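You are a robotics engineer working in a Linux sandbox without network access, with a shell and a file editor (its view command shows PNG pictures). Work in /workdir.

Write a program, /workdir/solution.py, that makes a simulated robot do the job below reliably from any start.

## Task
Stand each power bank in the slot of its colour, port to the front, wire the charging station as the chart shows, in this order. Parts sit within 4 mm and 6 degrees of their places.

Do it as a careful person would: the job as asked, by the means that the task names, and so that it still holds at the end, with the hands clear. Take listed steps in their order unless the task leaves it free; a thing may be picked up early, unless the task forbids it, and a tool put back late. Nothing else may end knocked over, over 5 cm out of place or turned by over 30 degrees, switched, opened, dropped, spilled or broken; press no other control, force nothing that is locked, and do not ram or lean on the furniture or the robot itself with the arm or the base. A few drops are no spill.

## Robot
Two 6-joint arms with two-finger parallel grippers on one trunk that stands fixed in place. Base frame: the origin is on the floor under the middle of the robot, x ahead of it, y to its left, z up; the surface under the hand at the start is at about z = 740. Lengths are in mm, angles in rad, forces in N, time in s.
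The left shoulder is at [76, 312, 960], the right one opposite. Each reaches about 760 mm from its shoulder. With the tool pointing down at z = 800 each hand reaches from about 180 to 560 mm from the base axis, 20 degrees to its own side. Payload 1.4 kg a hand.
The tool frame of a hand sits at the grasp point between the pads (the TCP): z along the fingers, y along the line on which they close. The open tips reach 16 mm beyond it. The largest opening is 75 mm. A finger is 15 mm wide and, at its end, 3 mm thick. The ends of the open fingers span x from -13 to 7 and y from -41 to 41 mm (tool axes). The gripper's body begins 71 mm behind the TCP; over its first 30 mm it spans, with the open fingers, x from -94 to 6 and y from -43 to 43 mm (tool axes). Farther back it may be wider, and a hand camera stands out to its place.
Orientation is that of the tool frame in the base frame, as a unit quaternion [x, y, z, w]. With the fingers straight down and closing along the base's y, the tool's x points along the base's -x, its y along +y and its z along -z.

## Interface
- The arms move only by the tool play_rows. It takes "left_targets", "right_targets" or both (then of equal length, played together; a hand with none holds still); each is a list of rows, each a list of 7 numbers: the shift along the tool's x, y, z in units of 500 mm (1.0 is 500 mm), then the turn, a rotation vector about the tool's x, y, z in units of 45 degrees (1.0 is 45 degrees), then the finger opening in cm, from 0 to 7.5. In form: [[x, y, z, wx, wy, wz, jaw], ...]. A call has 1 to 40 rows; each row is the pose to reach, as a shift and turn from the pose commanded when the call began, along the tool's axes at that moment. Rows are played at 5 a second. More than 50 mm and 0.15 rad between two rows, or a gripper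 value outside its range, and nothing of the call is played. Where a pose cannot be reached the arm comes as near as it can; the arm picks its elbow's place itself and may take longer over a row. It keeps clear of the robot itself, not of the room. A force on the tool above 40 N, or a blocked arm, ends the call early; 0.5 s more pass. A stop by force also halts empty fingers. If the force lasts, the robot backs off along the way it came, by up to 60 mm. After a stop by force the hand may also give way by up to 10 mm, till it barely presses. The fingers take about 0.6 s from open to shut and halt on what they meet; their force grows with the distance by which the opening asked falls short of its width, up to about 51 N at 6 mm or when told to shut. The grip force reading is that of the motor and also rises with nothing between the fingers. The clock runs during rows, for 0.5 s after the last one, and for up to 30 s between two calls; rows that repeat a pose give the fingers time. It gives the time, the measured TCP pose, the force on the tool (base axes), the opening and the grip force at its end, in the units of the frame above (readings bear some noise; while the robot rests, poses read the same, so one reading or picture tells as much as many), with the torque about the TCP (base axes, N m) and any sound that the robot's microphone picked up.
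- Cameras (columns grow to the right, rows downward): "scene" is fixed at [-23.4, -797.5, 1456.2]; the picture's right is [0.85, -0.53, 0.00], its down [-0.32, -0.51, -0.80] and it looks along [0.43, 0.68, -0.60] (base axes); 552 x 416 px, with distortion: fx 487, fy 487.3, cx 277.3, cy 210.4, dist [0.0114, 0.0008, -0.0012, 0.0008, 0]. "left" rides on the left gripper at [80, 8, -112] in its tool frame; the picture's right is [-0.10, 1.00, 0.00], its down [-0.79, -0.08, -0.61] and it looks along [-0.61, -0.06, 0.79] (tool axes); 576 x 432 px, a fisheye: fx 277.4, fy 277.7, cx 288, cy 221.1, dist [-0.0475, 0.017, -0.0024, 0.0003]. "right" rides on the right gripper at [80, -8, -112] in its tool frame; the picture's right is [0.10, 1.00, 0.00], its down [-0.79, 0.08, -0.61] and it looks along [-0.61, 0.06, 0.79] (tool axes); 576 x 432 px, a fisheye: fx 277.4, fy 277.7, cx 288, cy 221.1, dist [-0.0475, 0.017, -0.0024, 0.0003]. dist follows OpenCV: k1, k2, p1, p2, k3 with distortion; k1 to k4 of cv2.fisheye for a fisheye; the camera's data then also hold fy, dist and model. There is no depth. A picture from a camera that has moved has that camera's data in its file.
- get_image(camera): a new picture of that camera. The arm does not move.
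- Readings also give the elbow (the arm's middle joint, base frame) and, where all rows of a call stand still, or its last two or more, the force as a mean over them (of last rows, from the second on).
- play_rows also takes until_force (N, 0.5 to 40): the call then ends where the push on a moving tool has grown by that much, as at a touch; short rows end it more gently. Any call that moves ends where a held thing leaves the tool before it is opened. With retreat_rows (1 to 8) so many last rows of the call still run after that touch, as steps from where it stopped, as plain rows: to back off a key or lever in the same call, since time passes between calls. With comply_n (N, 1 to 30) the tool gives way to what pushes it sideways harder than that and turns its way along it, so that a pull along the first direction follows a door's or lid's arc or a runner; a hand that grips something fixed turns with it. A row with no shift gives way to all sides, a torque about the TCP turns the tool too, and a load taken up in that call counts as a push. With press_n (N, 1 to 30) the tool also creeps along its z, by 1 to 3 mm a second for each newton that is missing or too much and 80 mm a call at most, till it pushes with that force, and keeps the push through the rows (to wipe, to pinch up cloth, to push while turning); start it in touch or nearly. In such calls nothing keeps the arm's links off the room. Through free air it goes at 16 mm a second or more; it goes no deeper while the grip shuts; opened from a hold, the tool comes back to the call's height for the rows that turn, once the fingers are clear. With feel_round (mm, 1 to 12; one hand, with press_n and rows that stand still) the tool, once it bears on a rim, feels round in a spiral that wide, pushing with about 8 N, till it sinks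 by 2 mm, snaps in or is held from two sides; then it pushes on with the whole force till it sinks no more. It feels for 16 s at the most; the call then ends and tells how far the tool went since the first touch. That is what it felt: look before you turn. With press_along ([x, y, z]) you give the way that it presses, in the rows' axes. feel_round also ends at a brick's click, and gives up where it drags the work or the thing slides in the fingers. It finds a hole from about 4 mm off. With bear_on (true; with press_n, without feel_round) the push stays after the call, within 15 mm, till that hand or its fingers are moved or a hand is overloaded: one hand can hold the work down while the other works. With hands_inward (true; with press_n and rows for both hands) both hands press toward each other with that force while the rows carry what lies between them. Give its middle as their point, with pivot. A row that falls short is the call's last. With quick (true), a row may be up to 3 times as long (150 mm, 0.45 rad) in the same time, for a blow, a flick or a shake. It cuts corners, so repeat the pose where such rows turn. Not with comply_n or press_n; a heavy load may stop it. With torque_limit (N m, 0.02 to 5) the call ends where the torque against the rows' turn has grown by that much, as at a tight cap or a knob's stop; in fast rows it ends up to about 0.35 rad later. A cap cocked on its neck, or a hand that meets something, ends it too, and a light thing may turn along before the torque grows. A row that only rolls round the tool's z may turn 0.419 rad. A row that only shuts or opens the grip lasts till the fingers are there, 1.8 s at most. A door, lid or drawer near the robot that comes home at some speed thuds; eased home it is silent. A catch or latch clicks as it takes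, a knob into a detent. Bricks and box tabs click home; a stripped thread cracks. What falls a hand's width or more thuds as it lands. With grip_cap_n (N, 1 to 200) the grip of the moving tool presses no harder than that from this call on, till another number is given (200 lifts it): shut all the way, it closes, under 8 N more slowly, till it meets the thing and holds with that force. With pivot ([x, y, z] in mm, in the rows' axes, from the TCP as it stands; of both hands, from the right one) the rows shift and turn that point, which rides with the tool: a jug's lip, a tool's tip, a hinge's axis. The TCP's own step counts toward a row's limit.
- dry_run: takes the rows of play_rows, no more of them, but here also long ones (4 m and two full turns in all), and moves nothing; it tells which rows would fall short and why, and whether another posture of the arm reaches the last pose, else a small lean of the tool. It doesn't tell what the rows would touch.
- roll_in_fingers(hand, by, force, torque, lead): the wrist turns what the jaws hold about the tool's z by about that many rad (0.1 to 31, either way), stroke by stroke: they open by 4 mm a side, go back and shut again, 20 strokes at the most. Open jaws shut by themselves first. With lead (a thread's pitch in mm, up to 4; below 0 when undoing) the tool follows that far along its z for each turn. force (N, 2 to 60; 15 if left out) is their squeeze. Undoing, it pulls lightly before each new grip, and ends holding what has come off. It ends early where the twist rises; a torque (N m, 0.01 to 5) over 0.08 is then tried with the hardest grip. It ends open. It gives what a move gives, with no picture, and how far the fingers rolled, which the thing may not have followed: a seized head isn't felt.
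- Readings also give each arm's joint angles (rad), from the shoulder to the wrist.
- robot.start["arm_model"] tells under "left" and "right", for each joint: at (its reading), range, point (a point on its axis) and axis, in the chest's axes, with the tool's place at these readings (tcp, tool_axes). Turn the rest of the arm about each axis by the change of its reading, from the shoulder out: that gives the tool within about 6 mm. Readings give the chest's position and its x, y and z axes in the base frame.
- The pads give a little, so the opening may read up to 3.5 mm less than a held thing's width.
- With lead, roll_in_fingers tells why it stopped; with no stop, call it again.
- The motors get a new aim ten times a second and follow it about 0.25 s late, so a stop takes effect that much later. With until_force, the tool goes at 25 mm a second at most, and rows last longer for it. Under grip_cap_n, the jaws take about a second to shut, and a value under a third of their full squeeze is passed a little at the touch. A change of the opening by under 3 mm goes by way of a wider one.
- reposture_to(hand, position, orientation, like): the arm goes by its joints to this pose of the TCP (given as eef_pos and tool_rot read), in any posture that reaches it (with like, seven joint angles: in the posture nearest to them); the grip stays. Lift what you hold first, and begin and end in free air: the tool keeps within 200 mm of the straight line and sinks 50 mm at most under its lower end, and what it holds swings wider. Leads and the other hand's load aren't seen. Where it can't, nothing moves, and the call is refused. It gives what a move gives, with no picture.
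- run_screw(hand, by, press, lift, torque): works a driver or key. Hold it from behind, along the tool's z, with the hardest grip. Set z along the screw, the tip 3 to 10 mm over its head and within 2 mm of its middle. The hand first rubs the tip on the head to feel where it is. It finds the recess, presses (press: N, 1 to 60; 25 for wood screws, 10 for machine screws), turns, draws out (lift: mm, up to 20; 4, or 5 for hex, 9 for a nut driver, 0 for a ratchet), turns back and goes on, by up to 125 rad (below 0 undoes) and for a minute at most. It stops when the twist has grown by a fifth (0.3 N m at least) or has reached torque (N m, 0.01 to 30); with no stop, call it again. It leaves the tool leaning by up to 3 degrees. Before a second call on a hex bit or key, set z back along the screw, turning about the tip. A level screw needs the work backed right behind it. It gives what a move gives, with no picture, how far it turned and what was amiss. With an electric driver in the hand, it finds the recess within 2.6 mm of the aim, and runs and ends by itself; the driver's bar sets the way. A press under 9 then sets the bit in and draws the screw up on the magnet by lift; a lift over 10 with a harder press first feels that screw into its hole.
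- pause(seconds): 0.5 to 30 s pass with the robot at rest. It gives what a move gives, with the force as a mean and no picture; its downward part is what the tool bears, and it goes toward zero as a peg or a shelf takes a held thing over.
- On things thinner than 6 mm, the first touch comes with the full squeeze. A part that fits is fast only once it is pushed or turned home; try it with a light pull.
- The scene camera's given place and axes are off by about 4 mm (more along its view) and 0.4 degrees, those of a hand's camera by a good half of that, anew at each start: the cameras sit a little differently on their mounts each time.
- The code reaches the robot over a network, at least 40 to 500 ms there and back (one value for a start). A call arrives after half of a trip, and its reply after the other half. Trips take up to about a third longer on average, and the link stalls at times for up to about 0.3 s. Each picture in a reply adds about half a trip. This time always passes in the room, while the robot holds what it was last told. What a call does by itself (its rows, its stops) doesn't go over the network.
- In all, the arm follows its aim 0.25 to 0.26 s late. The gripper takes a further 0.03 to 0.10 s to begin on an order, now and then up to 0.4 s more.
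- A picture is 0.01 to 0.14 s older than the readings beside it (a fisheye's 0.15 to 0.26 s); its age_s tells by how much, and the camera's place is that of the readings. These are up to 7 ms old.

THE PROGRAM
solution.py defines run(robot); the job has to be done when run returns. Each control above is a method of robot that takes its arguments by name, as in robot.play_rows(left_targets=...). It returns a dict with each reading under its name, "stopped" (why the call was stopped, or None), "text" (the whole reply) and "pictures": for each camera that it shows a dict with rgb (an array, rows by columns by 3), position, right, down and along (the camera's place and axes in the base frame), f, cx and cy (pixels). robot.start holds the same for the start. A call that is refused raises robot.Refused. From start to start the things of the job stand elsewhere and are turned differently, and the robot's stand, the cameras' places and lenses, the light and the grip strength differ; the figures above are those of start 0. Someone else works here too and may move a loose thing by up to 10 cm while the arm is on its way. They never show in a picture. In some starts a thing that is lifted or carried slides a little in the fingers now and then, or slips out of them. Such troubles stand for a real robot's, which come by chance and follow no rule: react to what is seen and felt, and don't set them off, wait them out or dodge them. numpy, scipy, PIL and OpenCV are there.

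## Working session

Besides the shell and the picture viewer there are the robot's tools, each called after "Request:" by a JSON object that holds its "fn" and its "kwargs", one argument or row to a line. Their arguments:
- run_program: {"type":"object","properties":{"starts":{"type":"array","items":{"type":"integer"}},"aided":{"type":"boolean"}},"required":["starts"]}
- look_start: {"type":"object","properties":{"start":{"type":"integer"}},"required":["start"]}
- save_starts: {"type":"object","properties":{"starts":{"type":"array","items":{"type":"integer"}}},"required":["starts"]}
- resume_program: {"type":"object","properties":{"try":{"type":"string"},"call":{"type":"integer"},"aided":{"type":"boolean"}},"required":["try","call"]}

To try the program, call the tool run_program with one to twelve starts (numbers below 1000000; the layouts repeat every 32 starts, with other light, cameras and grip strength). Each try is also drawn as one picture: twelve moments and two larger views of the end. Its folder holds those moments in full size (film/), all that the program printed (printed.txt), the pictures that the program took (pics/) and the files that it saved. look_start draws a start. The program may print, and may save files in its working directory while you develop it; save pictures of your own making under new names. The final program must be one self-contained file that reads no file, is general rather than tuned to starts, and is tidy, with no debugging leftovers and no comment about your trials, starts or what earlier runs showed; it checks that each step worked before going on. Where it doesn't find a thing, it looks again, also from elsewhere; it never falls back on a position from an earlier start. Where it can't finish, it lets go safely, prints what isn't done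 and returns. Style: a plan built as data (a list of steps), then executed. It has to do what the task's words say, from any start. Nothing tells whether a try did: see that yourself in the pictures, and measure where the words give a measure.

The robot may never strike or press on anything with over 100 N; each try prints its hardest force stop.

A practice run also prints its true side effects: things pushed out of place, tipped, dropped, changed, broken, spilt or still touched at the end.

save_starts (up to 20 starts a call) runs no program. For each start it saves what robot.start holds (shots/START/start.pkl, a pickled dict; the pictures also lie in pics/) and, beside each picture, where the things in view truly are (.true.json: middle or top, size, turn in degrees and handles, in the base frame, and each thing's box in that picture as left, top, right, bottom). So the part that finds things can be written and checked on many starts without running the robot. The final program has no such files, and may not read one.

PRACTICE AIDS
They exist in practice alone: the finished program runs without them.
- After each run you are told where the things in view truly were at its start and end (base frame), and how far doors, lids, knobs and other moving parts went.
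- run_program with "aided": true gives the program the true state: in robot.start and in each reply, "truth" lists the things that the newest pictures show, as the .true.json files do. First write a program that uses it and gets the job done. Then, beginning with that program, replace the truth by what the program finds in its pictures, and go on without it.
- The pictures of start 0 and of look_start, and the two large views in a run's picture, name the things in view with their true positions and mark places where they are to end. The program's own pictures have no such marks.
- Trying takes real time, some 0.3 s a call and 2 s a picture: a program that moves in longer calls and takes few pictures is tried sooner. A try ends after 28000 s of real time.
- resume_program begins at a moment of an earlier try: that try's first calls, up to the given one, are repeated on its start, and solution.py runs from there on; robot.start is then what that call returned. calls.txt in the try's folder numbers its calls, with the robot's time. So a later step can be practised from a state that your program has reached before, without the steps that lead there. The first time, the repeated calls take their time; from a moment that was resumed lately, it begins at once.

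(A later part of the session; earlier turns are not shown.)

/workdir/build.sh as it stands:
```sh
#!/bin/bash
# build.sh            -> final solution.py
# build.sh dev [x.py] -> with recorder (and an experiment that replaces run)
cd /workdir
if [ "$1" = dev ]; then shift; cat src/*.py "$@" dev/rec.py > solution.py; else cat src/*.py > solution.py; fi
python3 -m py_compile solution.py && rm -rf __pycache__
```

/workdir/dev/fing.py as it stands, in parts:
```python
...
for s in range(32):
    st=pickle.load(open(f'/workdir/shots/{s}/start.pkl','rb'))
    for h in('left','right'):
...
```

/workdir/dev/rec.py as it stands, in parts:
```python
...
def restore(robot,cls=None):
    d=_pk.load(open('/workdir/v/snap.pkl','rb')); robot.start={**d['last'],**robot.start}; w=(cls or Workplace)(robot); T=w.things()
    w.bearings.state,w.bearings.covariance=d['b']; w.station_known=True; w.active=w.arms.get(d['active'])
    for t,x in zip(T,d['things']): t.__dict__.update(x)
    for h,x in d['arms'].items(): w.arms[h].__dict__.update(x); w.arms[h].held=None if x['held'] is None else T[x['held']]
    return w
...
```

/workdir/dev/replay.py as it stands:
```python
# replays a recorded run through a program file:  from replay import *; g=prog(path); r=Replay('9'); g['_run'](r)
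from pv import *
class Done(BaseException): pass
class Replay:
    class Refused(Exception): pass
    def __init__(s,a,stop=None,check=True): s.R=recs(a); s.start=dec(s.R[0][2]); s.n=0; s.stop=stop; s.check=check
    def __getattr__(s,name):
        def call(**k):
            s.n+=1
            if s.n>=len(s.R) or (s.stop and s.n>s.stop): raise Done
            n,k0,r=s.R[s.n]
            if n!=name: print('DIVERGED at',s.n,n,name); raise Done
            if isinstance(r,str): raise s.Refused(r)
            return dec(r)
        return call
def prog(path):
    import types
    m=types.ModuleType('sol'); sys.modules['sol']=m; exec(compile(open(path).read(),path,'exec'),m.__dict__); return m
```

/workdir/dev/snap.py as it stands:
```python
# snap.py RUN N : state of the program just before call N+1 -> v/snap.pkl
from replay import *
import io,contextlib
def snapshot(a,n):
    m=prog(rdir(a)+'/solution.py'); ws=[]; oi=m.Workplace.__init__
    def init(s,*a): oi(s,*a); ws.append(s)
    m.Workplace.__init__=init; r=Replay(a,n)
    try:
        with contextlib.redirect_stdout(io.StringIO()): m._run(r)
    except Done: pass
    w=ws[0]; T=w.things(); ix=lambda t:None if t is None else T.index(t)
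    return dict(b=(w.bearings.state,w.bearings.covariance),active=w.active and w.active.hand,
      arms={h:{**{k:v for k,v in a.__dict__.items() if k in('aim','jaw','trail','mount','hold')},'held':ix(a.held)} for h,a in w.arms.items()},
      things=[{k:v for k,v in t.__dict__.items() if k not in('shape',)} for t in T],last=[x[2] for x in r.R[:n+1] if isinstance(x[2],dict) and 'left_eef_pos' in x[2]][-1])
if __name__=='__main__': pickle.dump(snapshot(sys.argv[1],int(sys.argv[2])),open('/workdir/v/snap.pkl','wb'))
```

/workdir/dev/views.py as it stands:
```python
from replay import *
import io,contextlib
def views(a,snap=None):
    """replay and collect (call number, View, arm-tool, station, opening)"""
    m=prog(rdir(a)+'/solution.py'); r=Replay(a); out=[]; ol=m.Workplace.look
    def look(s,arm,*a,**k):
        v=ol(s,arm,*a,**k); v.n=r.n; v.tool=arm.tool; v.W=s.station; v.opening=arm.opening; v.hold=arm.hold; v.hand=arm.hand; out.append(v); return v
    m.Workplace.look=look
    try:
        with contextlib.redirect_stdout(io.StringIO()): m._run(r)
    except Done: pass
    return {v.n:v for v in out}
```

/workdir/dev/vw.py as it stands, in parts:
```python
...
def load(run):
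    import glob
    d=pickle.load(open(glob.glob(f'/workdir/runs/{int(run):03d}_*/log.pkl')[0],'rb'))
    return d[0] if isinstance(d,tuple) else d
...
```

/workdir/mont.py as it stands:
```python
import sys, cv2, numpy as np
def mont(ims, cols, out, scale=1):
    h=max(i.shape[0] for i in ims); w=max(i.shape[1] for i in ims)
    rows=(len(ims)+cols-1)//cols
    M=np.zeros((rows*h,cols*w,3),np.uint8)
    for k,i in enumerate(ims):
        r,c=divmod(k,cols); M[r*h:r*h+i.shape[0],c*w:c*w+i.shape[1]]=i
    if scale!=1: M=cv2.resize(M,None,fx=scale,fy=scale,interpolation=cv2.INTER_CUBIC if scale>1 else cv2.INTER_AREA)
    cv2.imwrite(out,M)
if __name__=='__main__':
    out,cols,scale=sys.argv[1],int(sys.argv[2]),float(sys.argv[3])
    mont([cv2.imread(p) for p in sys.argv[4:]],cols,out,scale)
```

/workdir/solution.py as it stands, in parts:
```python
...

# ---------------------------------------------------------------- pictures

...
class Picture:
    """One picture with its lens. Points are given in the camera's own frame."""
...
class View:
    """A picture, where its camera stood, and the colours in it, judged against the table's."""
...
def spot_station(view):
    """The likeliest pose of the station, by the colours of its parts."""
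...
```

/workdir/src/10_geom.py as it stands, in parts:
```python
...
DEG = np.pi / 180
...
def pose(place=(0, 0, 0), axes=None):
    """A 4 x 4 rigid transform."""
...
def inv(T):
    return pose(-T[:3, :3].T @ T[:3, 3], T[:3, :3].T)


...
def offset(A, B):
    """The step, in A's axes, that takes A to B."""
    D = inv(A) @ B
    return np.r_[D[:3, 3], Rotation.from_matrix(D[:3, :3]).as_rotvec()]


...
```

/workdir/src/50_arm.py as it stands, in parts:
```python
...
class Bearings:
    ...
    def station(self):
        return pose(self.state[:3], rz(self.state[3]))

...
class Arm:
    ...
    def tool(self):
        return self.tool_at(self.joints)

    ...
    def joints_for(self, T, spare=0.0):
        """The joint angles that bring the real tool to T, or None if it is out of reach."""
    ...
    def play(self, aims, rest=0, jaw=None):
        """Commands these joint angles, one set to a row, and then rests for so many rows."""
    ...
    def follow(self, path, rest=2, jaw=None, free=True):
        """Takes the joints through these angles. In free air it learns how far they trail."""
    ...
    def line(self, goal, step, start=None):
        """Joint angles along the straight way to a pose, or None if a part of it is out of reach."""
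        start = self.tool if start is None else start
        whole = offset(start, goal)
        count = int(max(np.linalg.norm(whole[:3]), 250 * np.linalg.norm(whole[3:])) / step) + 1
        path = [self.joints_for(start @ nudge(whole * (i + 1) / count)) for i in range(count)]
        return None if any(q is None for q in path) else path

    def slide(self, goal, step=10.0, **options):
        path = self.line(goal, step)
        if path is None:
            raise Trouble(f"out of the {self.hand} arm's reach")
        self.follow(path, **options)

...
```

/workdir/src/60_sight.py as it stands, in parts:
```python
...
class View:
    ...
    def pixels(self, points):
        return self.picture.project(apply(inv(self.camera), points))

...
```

View /workdir/v/lay1.png

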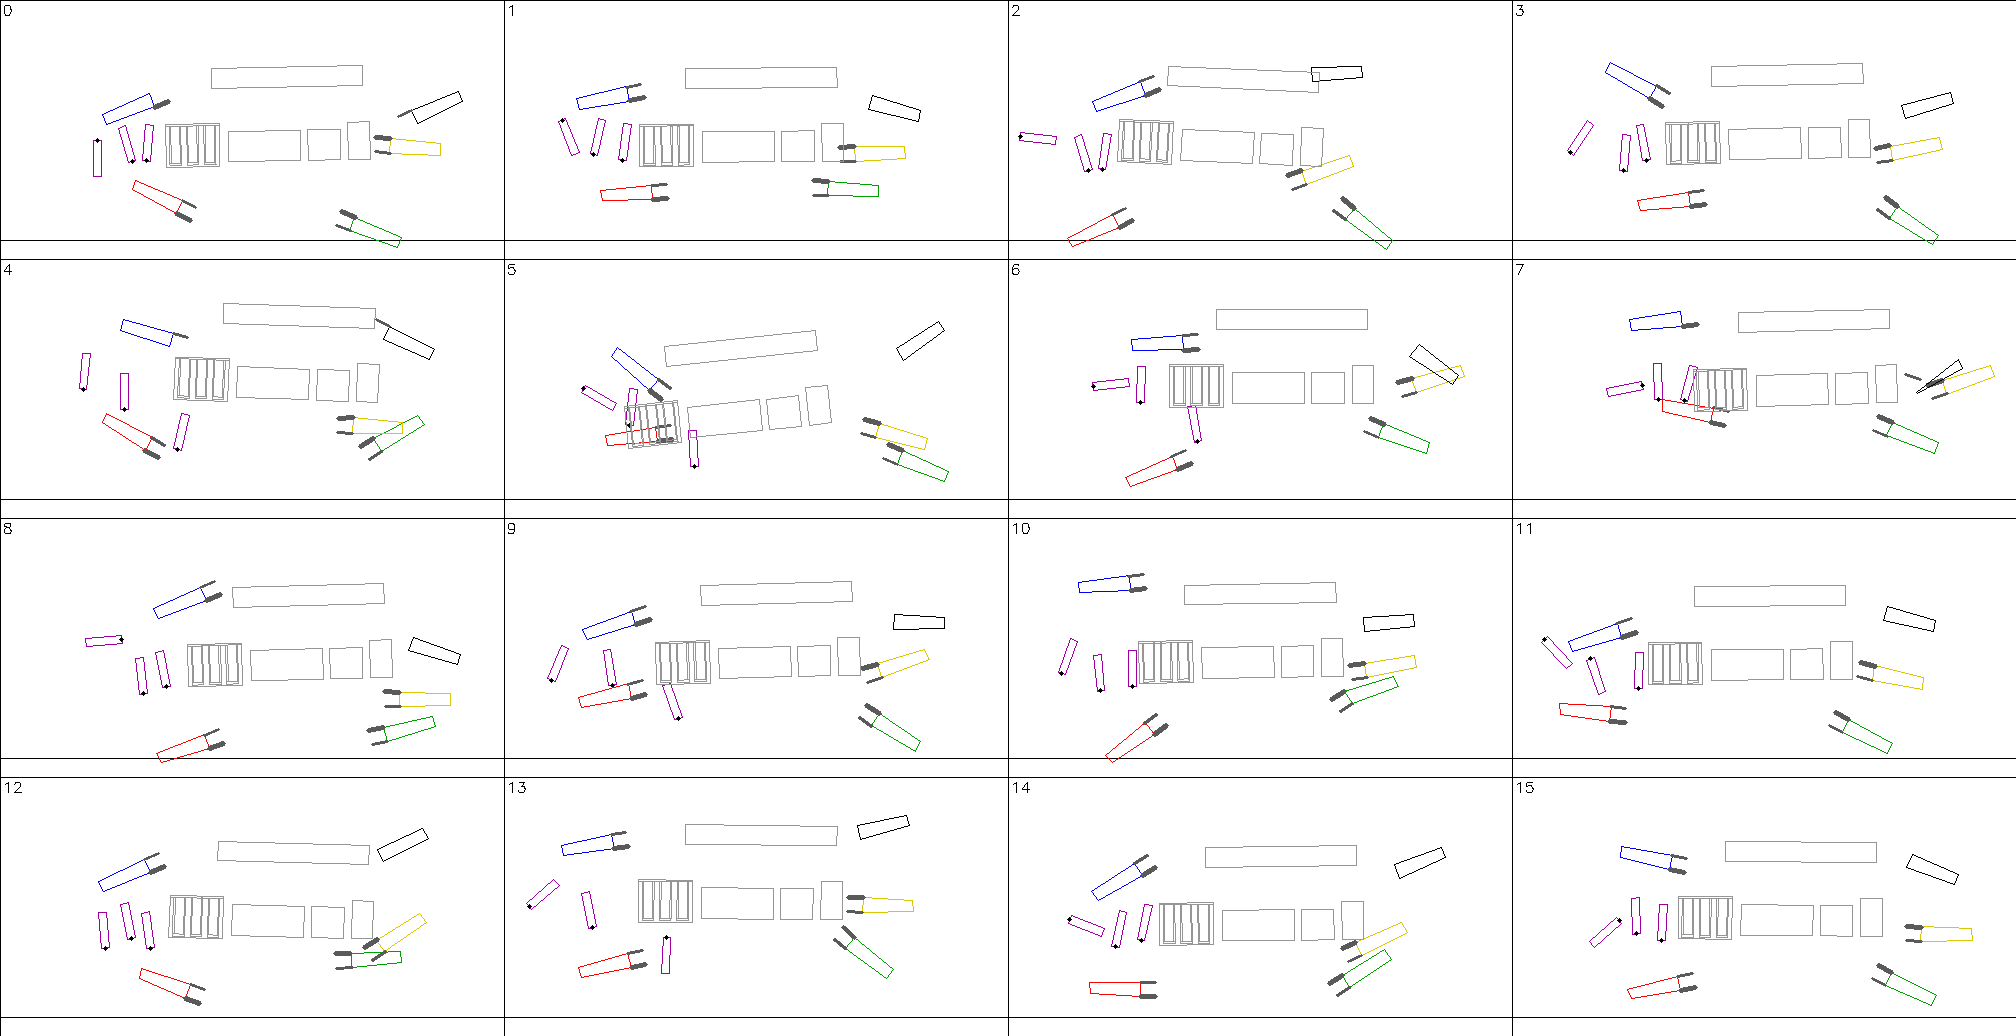

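View /workdir/v/lay2.png

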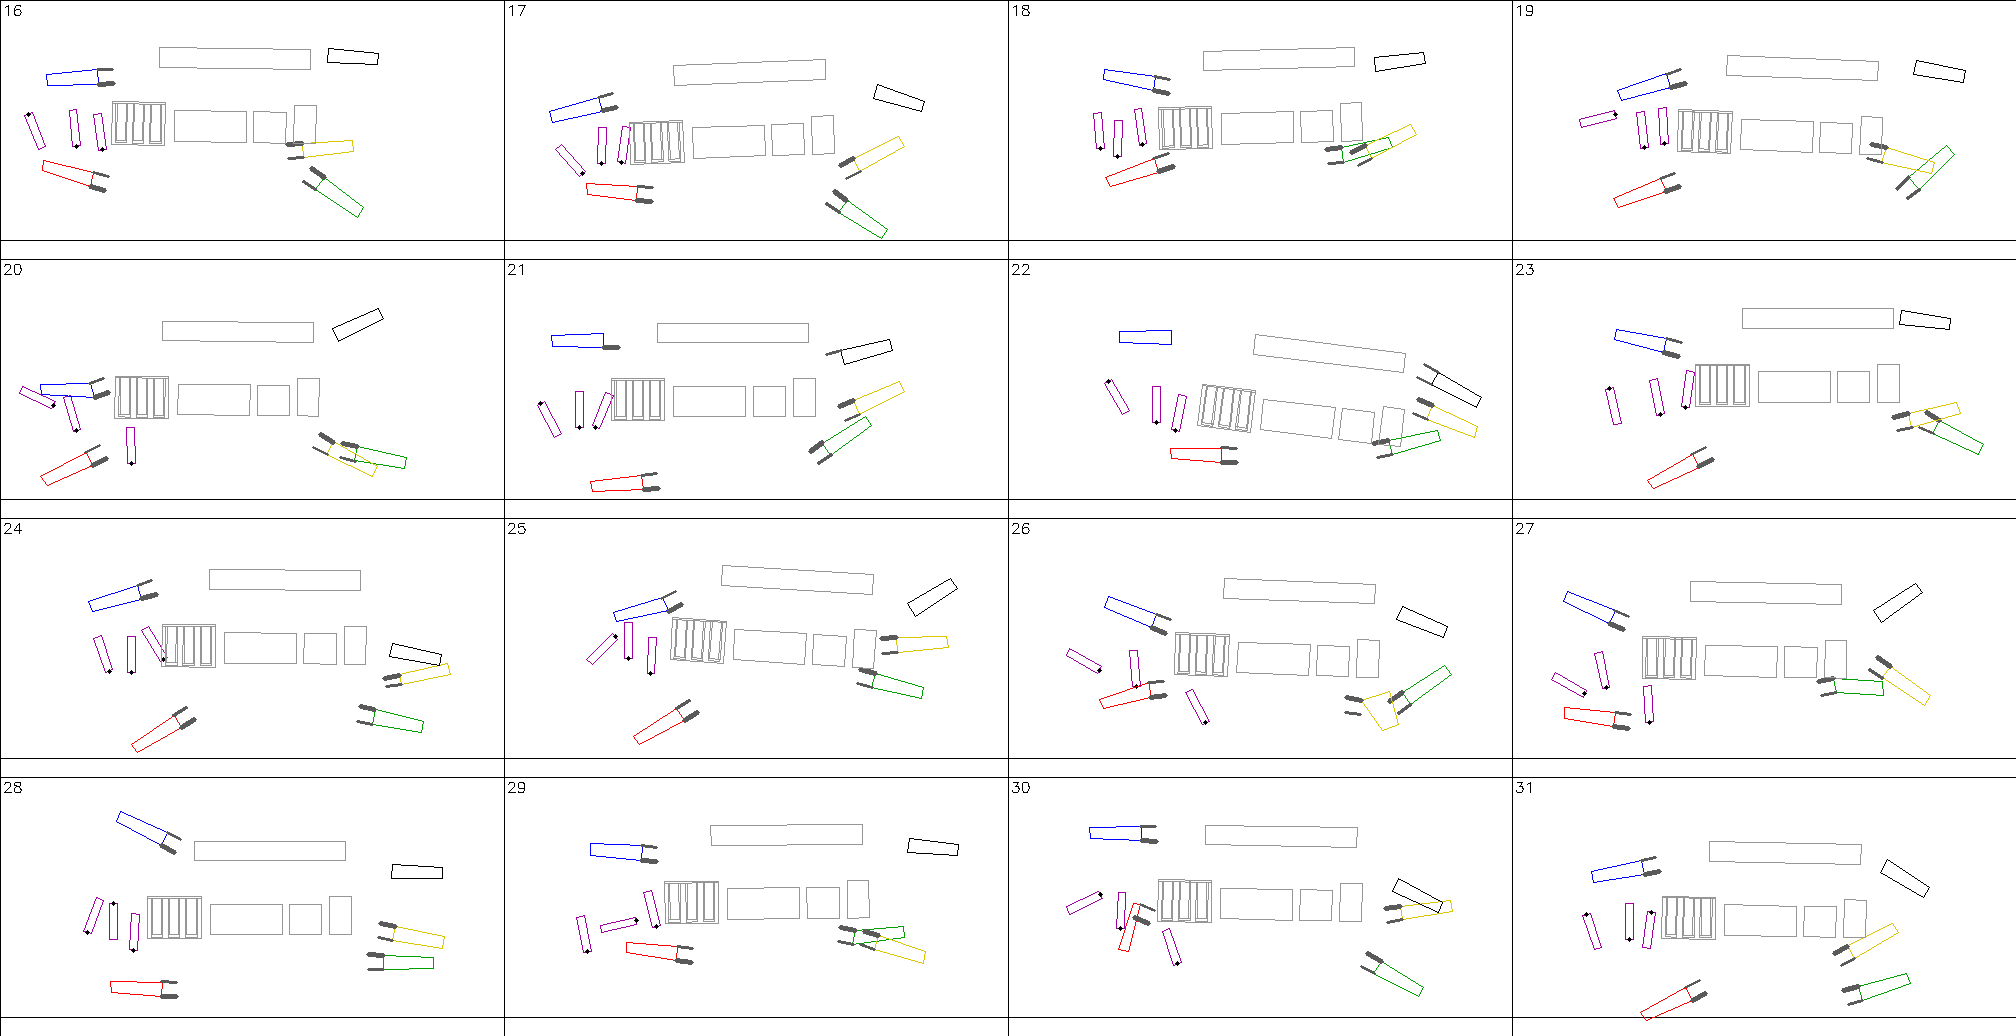

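```bash
cd /workdir; python3 dev/pv.py 9 3 1 - 1-17; cp v/a.png v/b.png; python3 dev/pv.py 13 3 1 - 14-40; ls runs/013_start0 runs/013_start0/film
```

```text
runs/013_start0:
calls.txt
film
film.png
pics
printed.txt
rec.pkl
solution.py

runs/013_start0/film:
00_102s.png
01_108s.png
02_108s.png
03_116s.png
04_116s.png
05_123s.png
06_123s.png
07_131s.png
08_131s.png
09_141s.png
10_141s.png
11_141s.png
```

View /workdir/v/b.png

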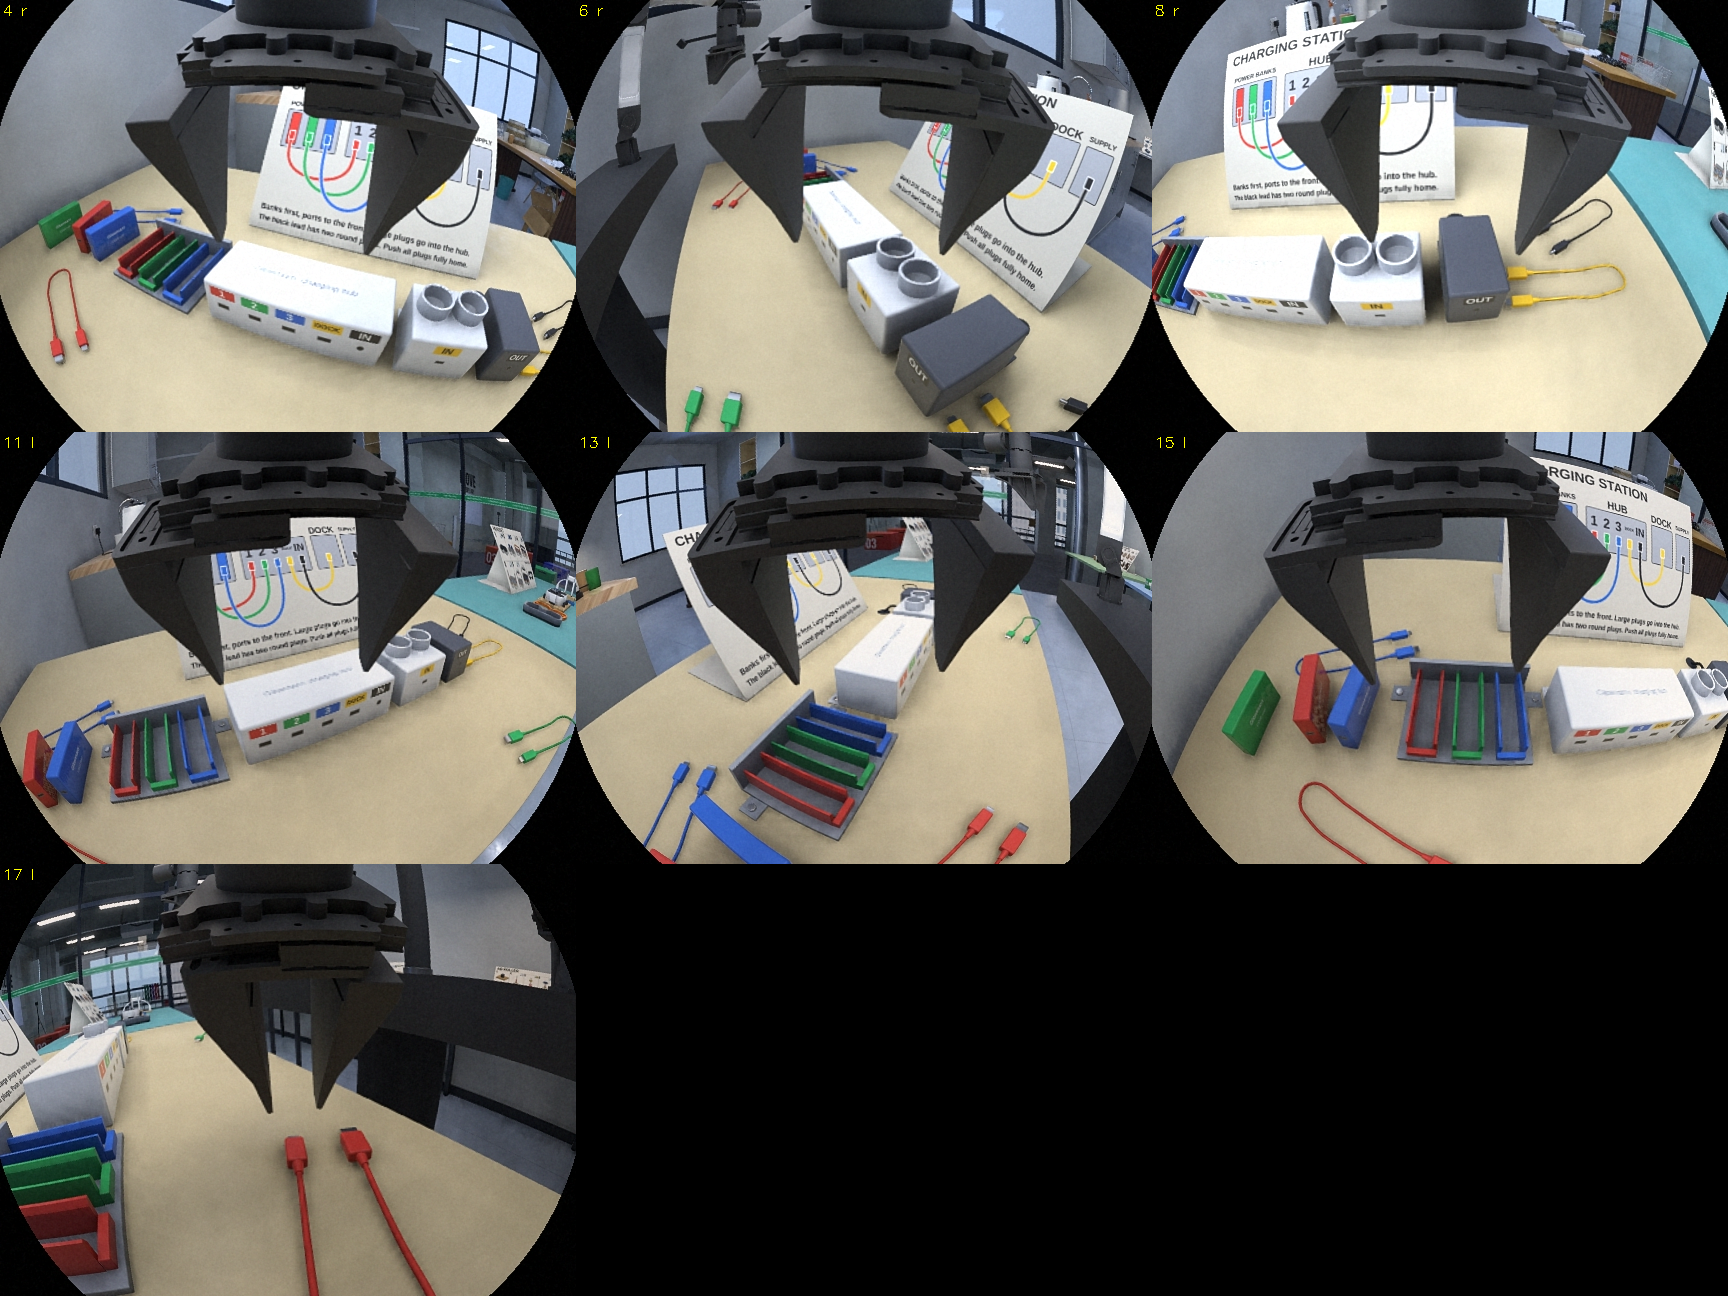

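View /workdir/v/a.png

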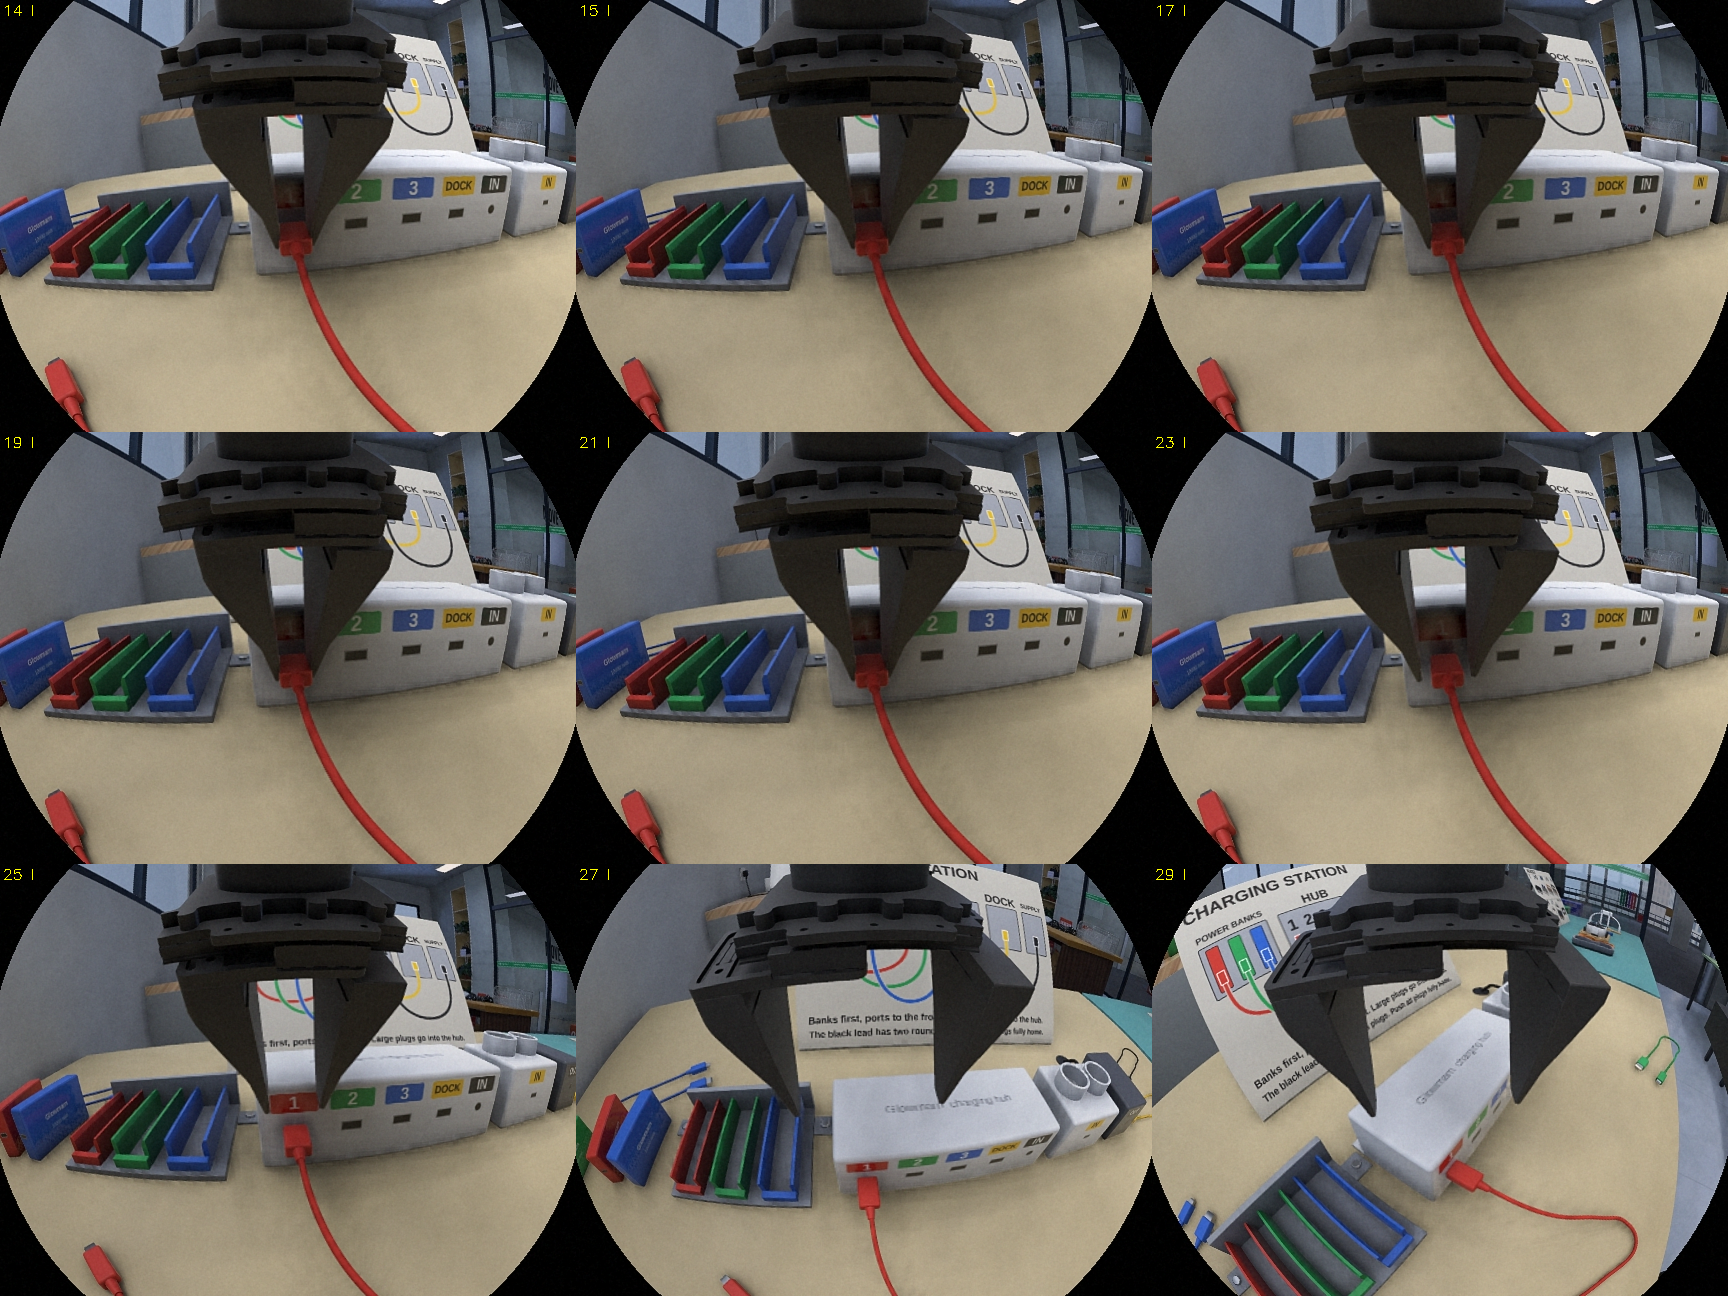

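```bash
cd /workdir/dev; cat > top.py <<'EOF'
from views import *
def top(v,z=740,k=.8):
    xs=np.arange(1000,100,-1/k); ys=np.arange(900,-900,-1/k); X,Y=np.meshgrid(xs,ys,indexing='ij')
    u=v.pixels(np.stack([X,Y,0*X+z],-1)); im=cv2.remap(v.picture.rgb,u.astype(np.float32),None,cv2.INTER_LINEAR)[...,::-1].astype(np.uint8).copy()
    for y in range(-800,900,100): cv2.line(im,(int((900-y)*k),0),(int((900-y)*k),20),(0,0,255)); cv2.putText(im,str(y),(int((900-y)*k)-10,35),0,.4,(0,0,255))
    for x in range(200,1000,100): cv2.line(im,(0,int((1000-x)*k)),(20,int((1000-x)*k)),(0,0,255)); cv2.putText(im,str(x),(22,int((1000-x)*k)),0,.4,(0,0,255))
    return im
if __name__=='__main__':
    V=views('9'); mont([top(V[n],k=.5) for n in(4,8,11,15)],2,'/workdir/v/a.png')
EOF
python3 top.py; cd ..; python3 - <<'EOF'
import cv2,glob
from mont import mont
ims=[cv2.resize(cv2.imread(glob.glob(f'/workdir/shots/{s}/pics/*scene.png')[0]),None,fx=.7,fy=.7) for s in (1,2,5,6,10,11,13,20,22,28)]
mont(ims,5,'/workdir/v/b.png')
EOF
```

```text
/workdir/runs/009_start0/solution.py:953: RuntimeWarning: invalid value encountered in sqrt
  angles = bend(np.clip(out, 250, np.sqrt(500 ** 2 - up ** 2)), up)
```

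View /workdir/v/a.png

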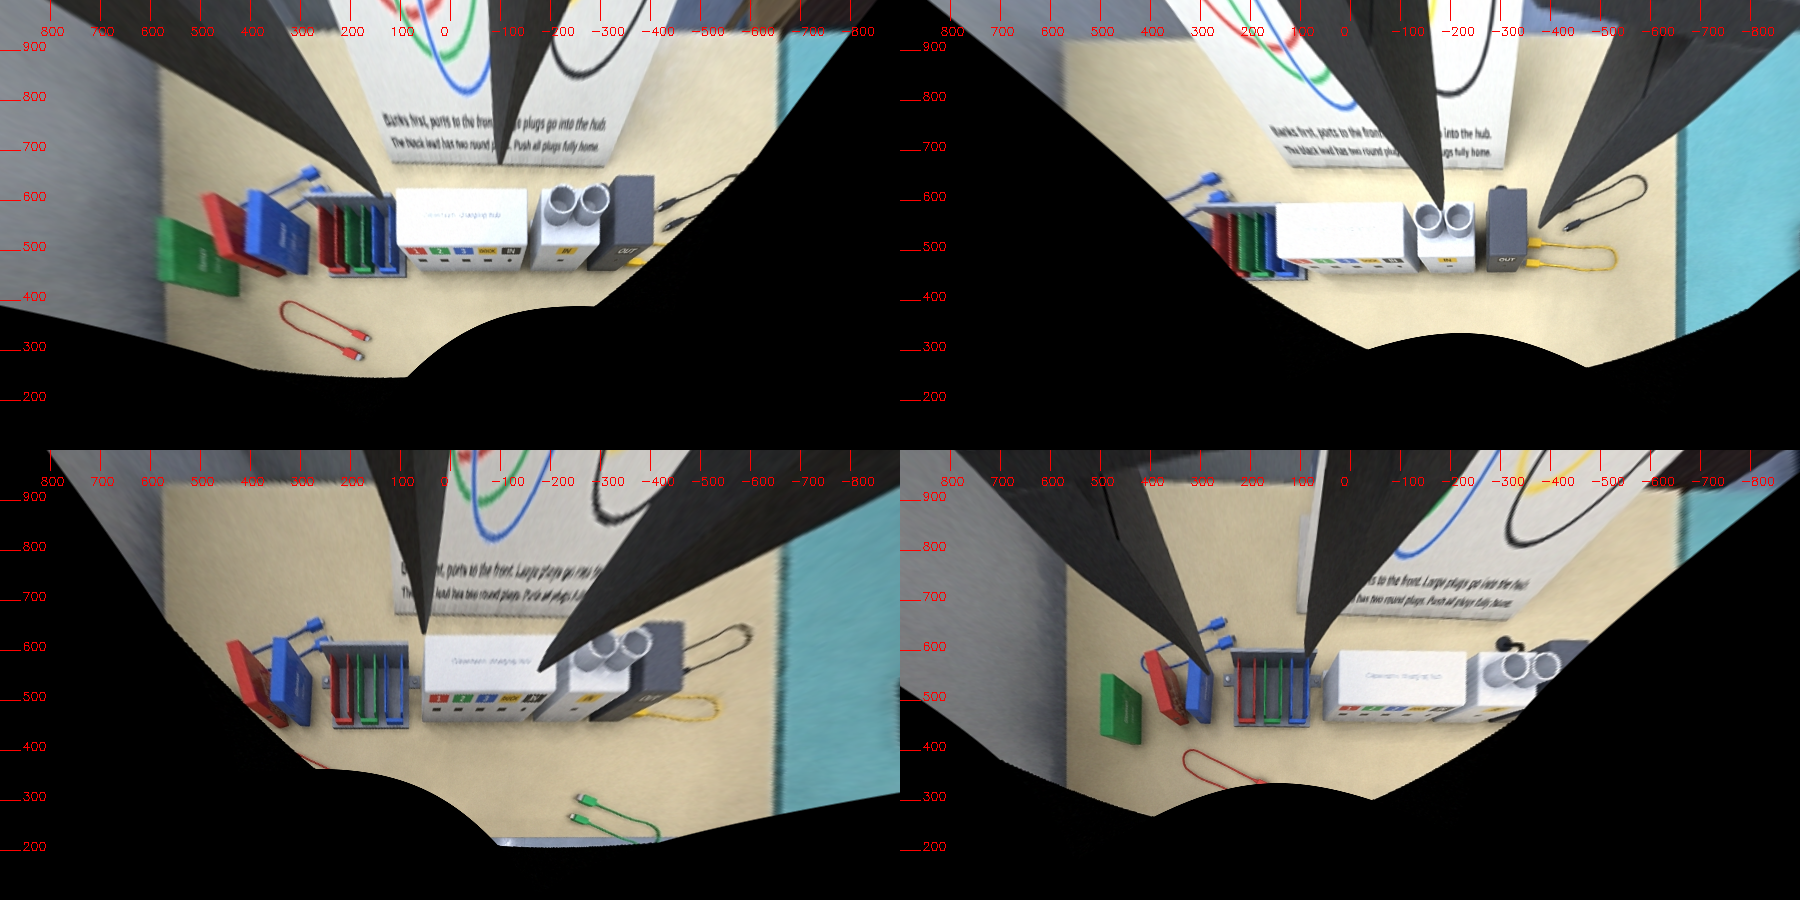

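View /workdir/v/b.png

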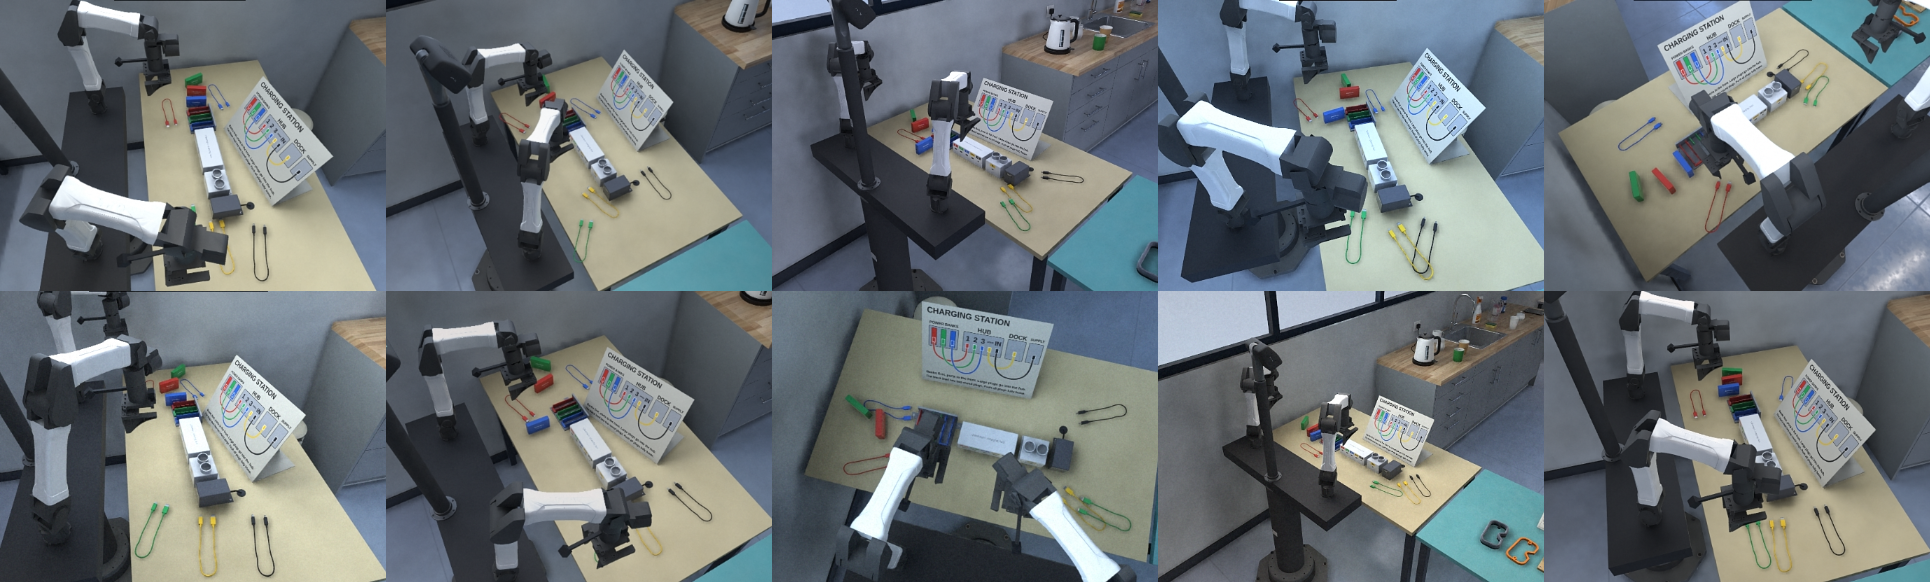

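```bash
cd /workdir; ./build.sh; cd dev; cat > t3.py <<'EOF'
from top import *
m=prog('/workdir/solution.py'); ims=[]
for s in (1,6,11,28):
    st=pickle.load(open(f'/workdir/shots/{s}/start.pkl','rb')); P=m.Picture(st['pictures']['scene']); v=m.View(P,P.camera)
    for z in (740,0):
        k=.35; xs=np.arange(1500,-300,-1/k); ys=np.arange(1200,0,-1/k); X,Y=np.meshgrid(xs,ys,indexing='ij')
        u=v.pixels(np.stack([X,Y,0*X+z],-1)); im=(255*(cv2.remap(v.picture.rgb,u.astype(np.float32),None,cv2.INTER_LINEAR)[...,::-1]/255)**.6).astype(np.uint8).copy()
        for y in range(100,1200,100): cv2.line(im,(int((1200-y)*k),0),(int((1200-y)*k),630),(0,0,255)) if y in(600,700,800) else 0; cv2.putText(im,str(y//100),(int((1200-y)*k)-3,35),0,.4,(0,0,255))
        cv2.putText(im,f'{s} z{z} st {m.spot_station(v)[1,3]:.0f}',(5,15),0,.5,(0,255,255)); ims.append(im)
mont(ims,4,'/workdir/v/a.png')
EOF
python3 t3.py
```

```text
(no output)
```

View /workdir/v/a.png

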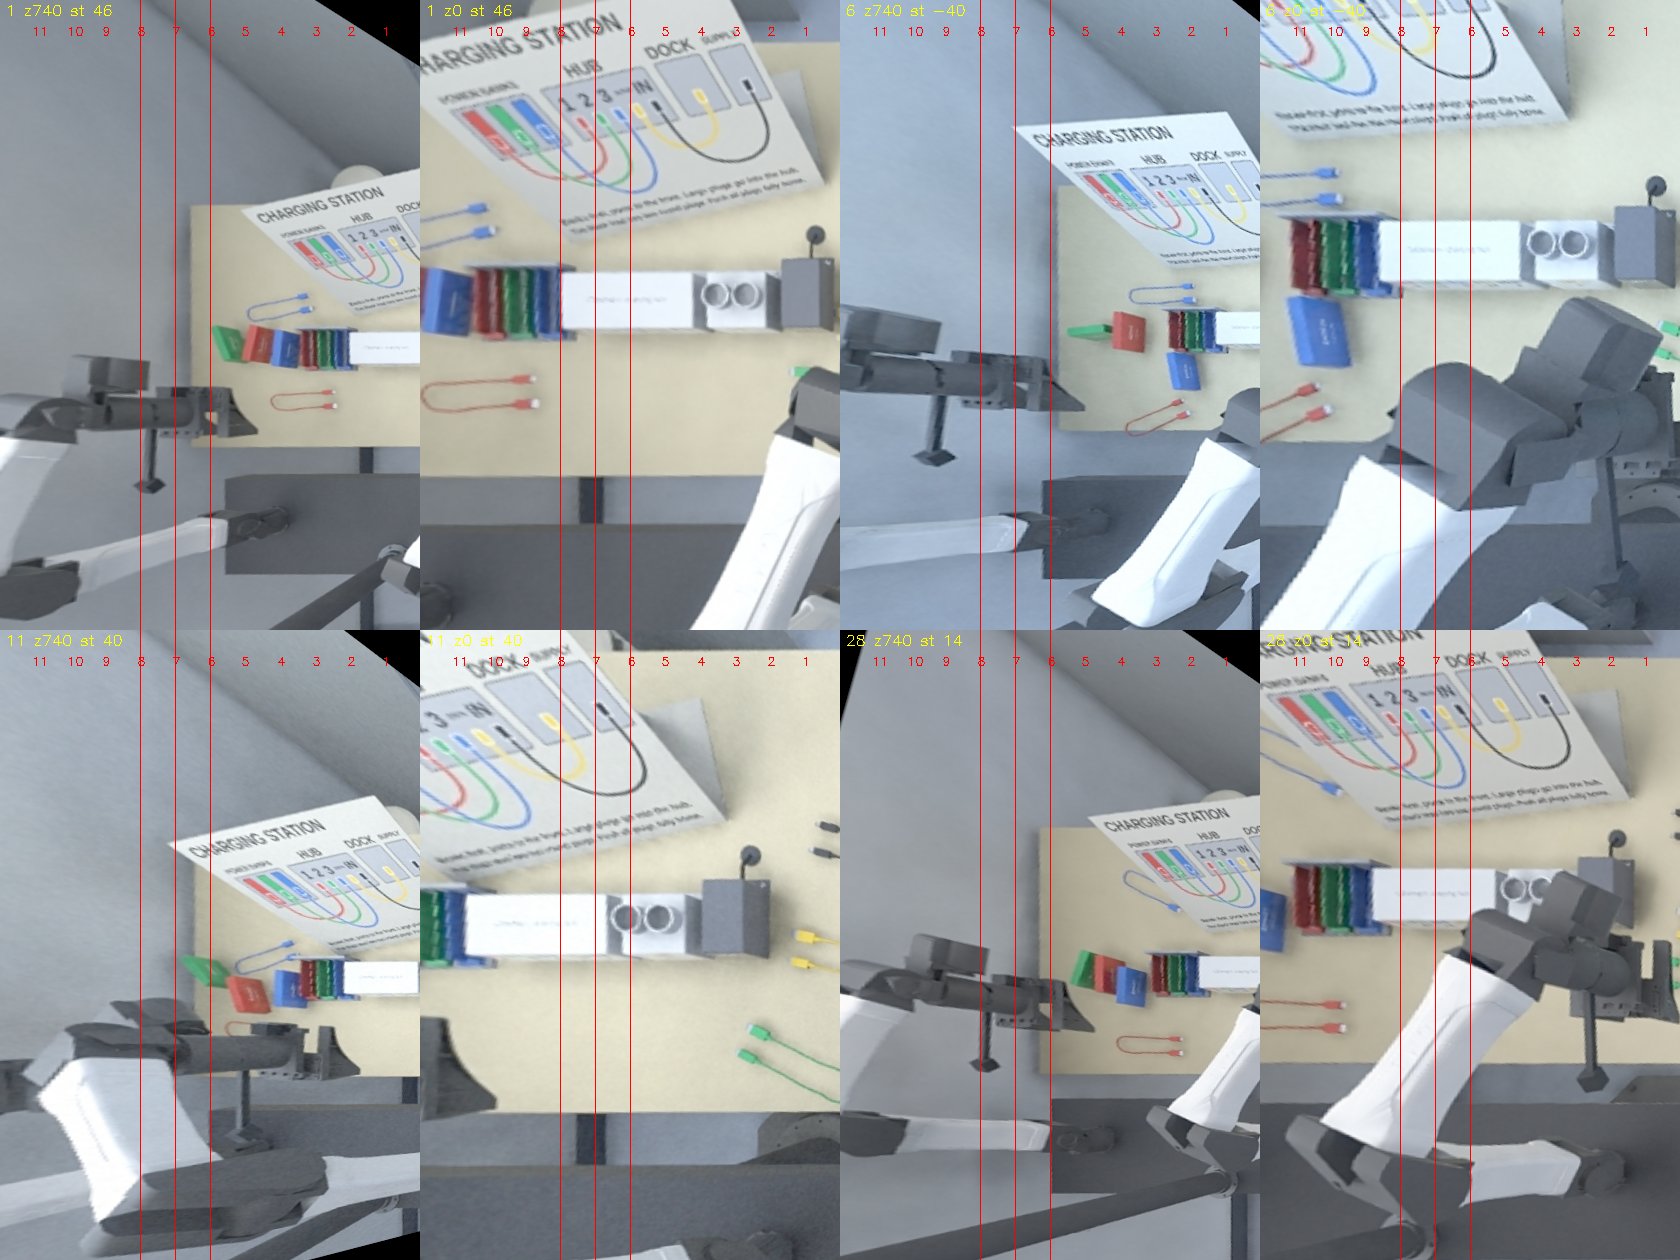

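```bash
cd /workdir
sed -i 's/np.sqrt(500 \*\* 2 - up \*\* 2)), up)/np.sqrt(max(500 ** 2 - up ** 2, 250 ** 2))), min(up, 430))/' src/70_ways.py
(cd dev; python3 snap.py 9 29 2>&1 | tail -1)
cat > dev/x3.py <<'EOF'
def run(robot):
    w=restore(robot); arm=w.arms['left']; plug=arm.held; port=w.station@pose((0,76,32))
    at=lambda d,h=0: port@pose((-21-d,0,h))@inv(arm.hold)
    def err(d): return offset(at(d)@arm.hold,arm.tool@arm.hold)*[1,1,1,57,57,57]
    least=np.array([1.0,1.5,1.5,2,2,2])*DEG
    for y in (76,200):
      port=w.station@pose((-10,y,32))
      for rows,length in((5,20),(3,25),(9,20)):
        fix=np.zeros(6); print('y',y,'rows',rows,'length',length)
        for k in range(4):
            qe=arm.joints_for(at(20)); d=qe-arm.joints_for(at(20+length)); way=np.sign(d)
            extra=way*np.maximum(least-np.abs(d),0); lead=np.where(way>0,arm.trail[1],arm.trail[0])
            arm.follow([qe-d-extra],1)
            s=np.arange(1,rows+1)/rows
            arm.play([qe+lead+fix-(1-a)*d-max(0,1-a/.6)*extra for a in s],2)
            print('  ',err(20),'joint',(arm.joints-qe)/DEG,'trail',(arm.aim-arm.joints)/DEG, d/DEG if k==0 else '')
            fix+=(qe-arm.joints)*(1 if k==0 else .5)
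    port=w.station@pose((0,-50,32))
    for h in (0,80,160,240,300):
        arm.slide(at(70,h),25); robot.get_image(camera='scene')
    w.look(arm)
    for h in (200,100,0):
        arm.slide(at(70,h),25); robot.get_image(camera='scene')
    w.look(arm)
EOF
./build.sh dev dev/x3.py
```

```text
  angles = bend(np.clip(out, 250, np.sqrt(500 ** 2 - up ** 2)), up)
```

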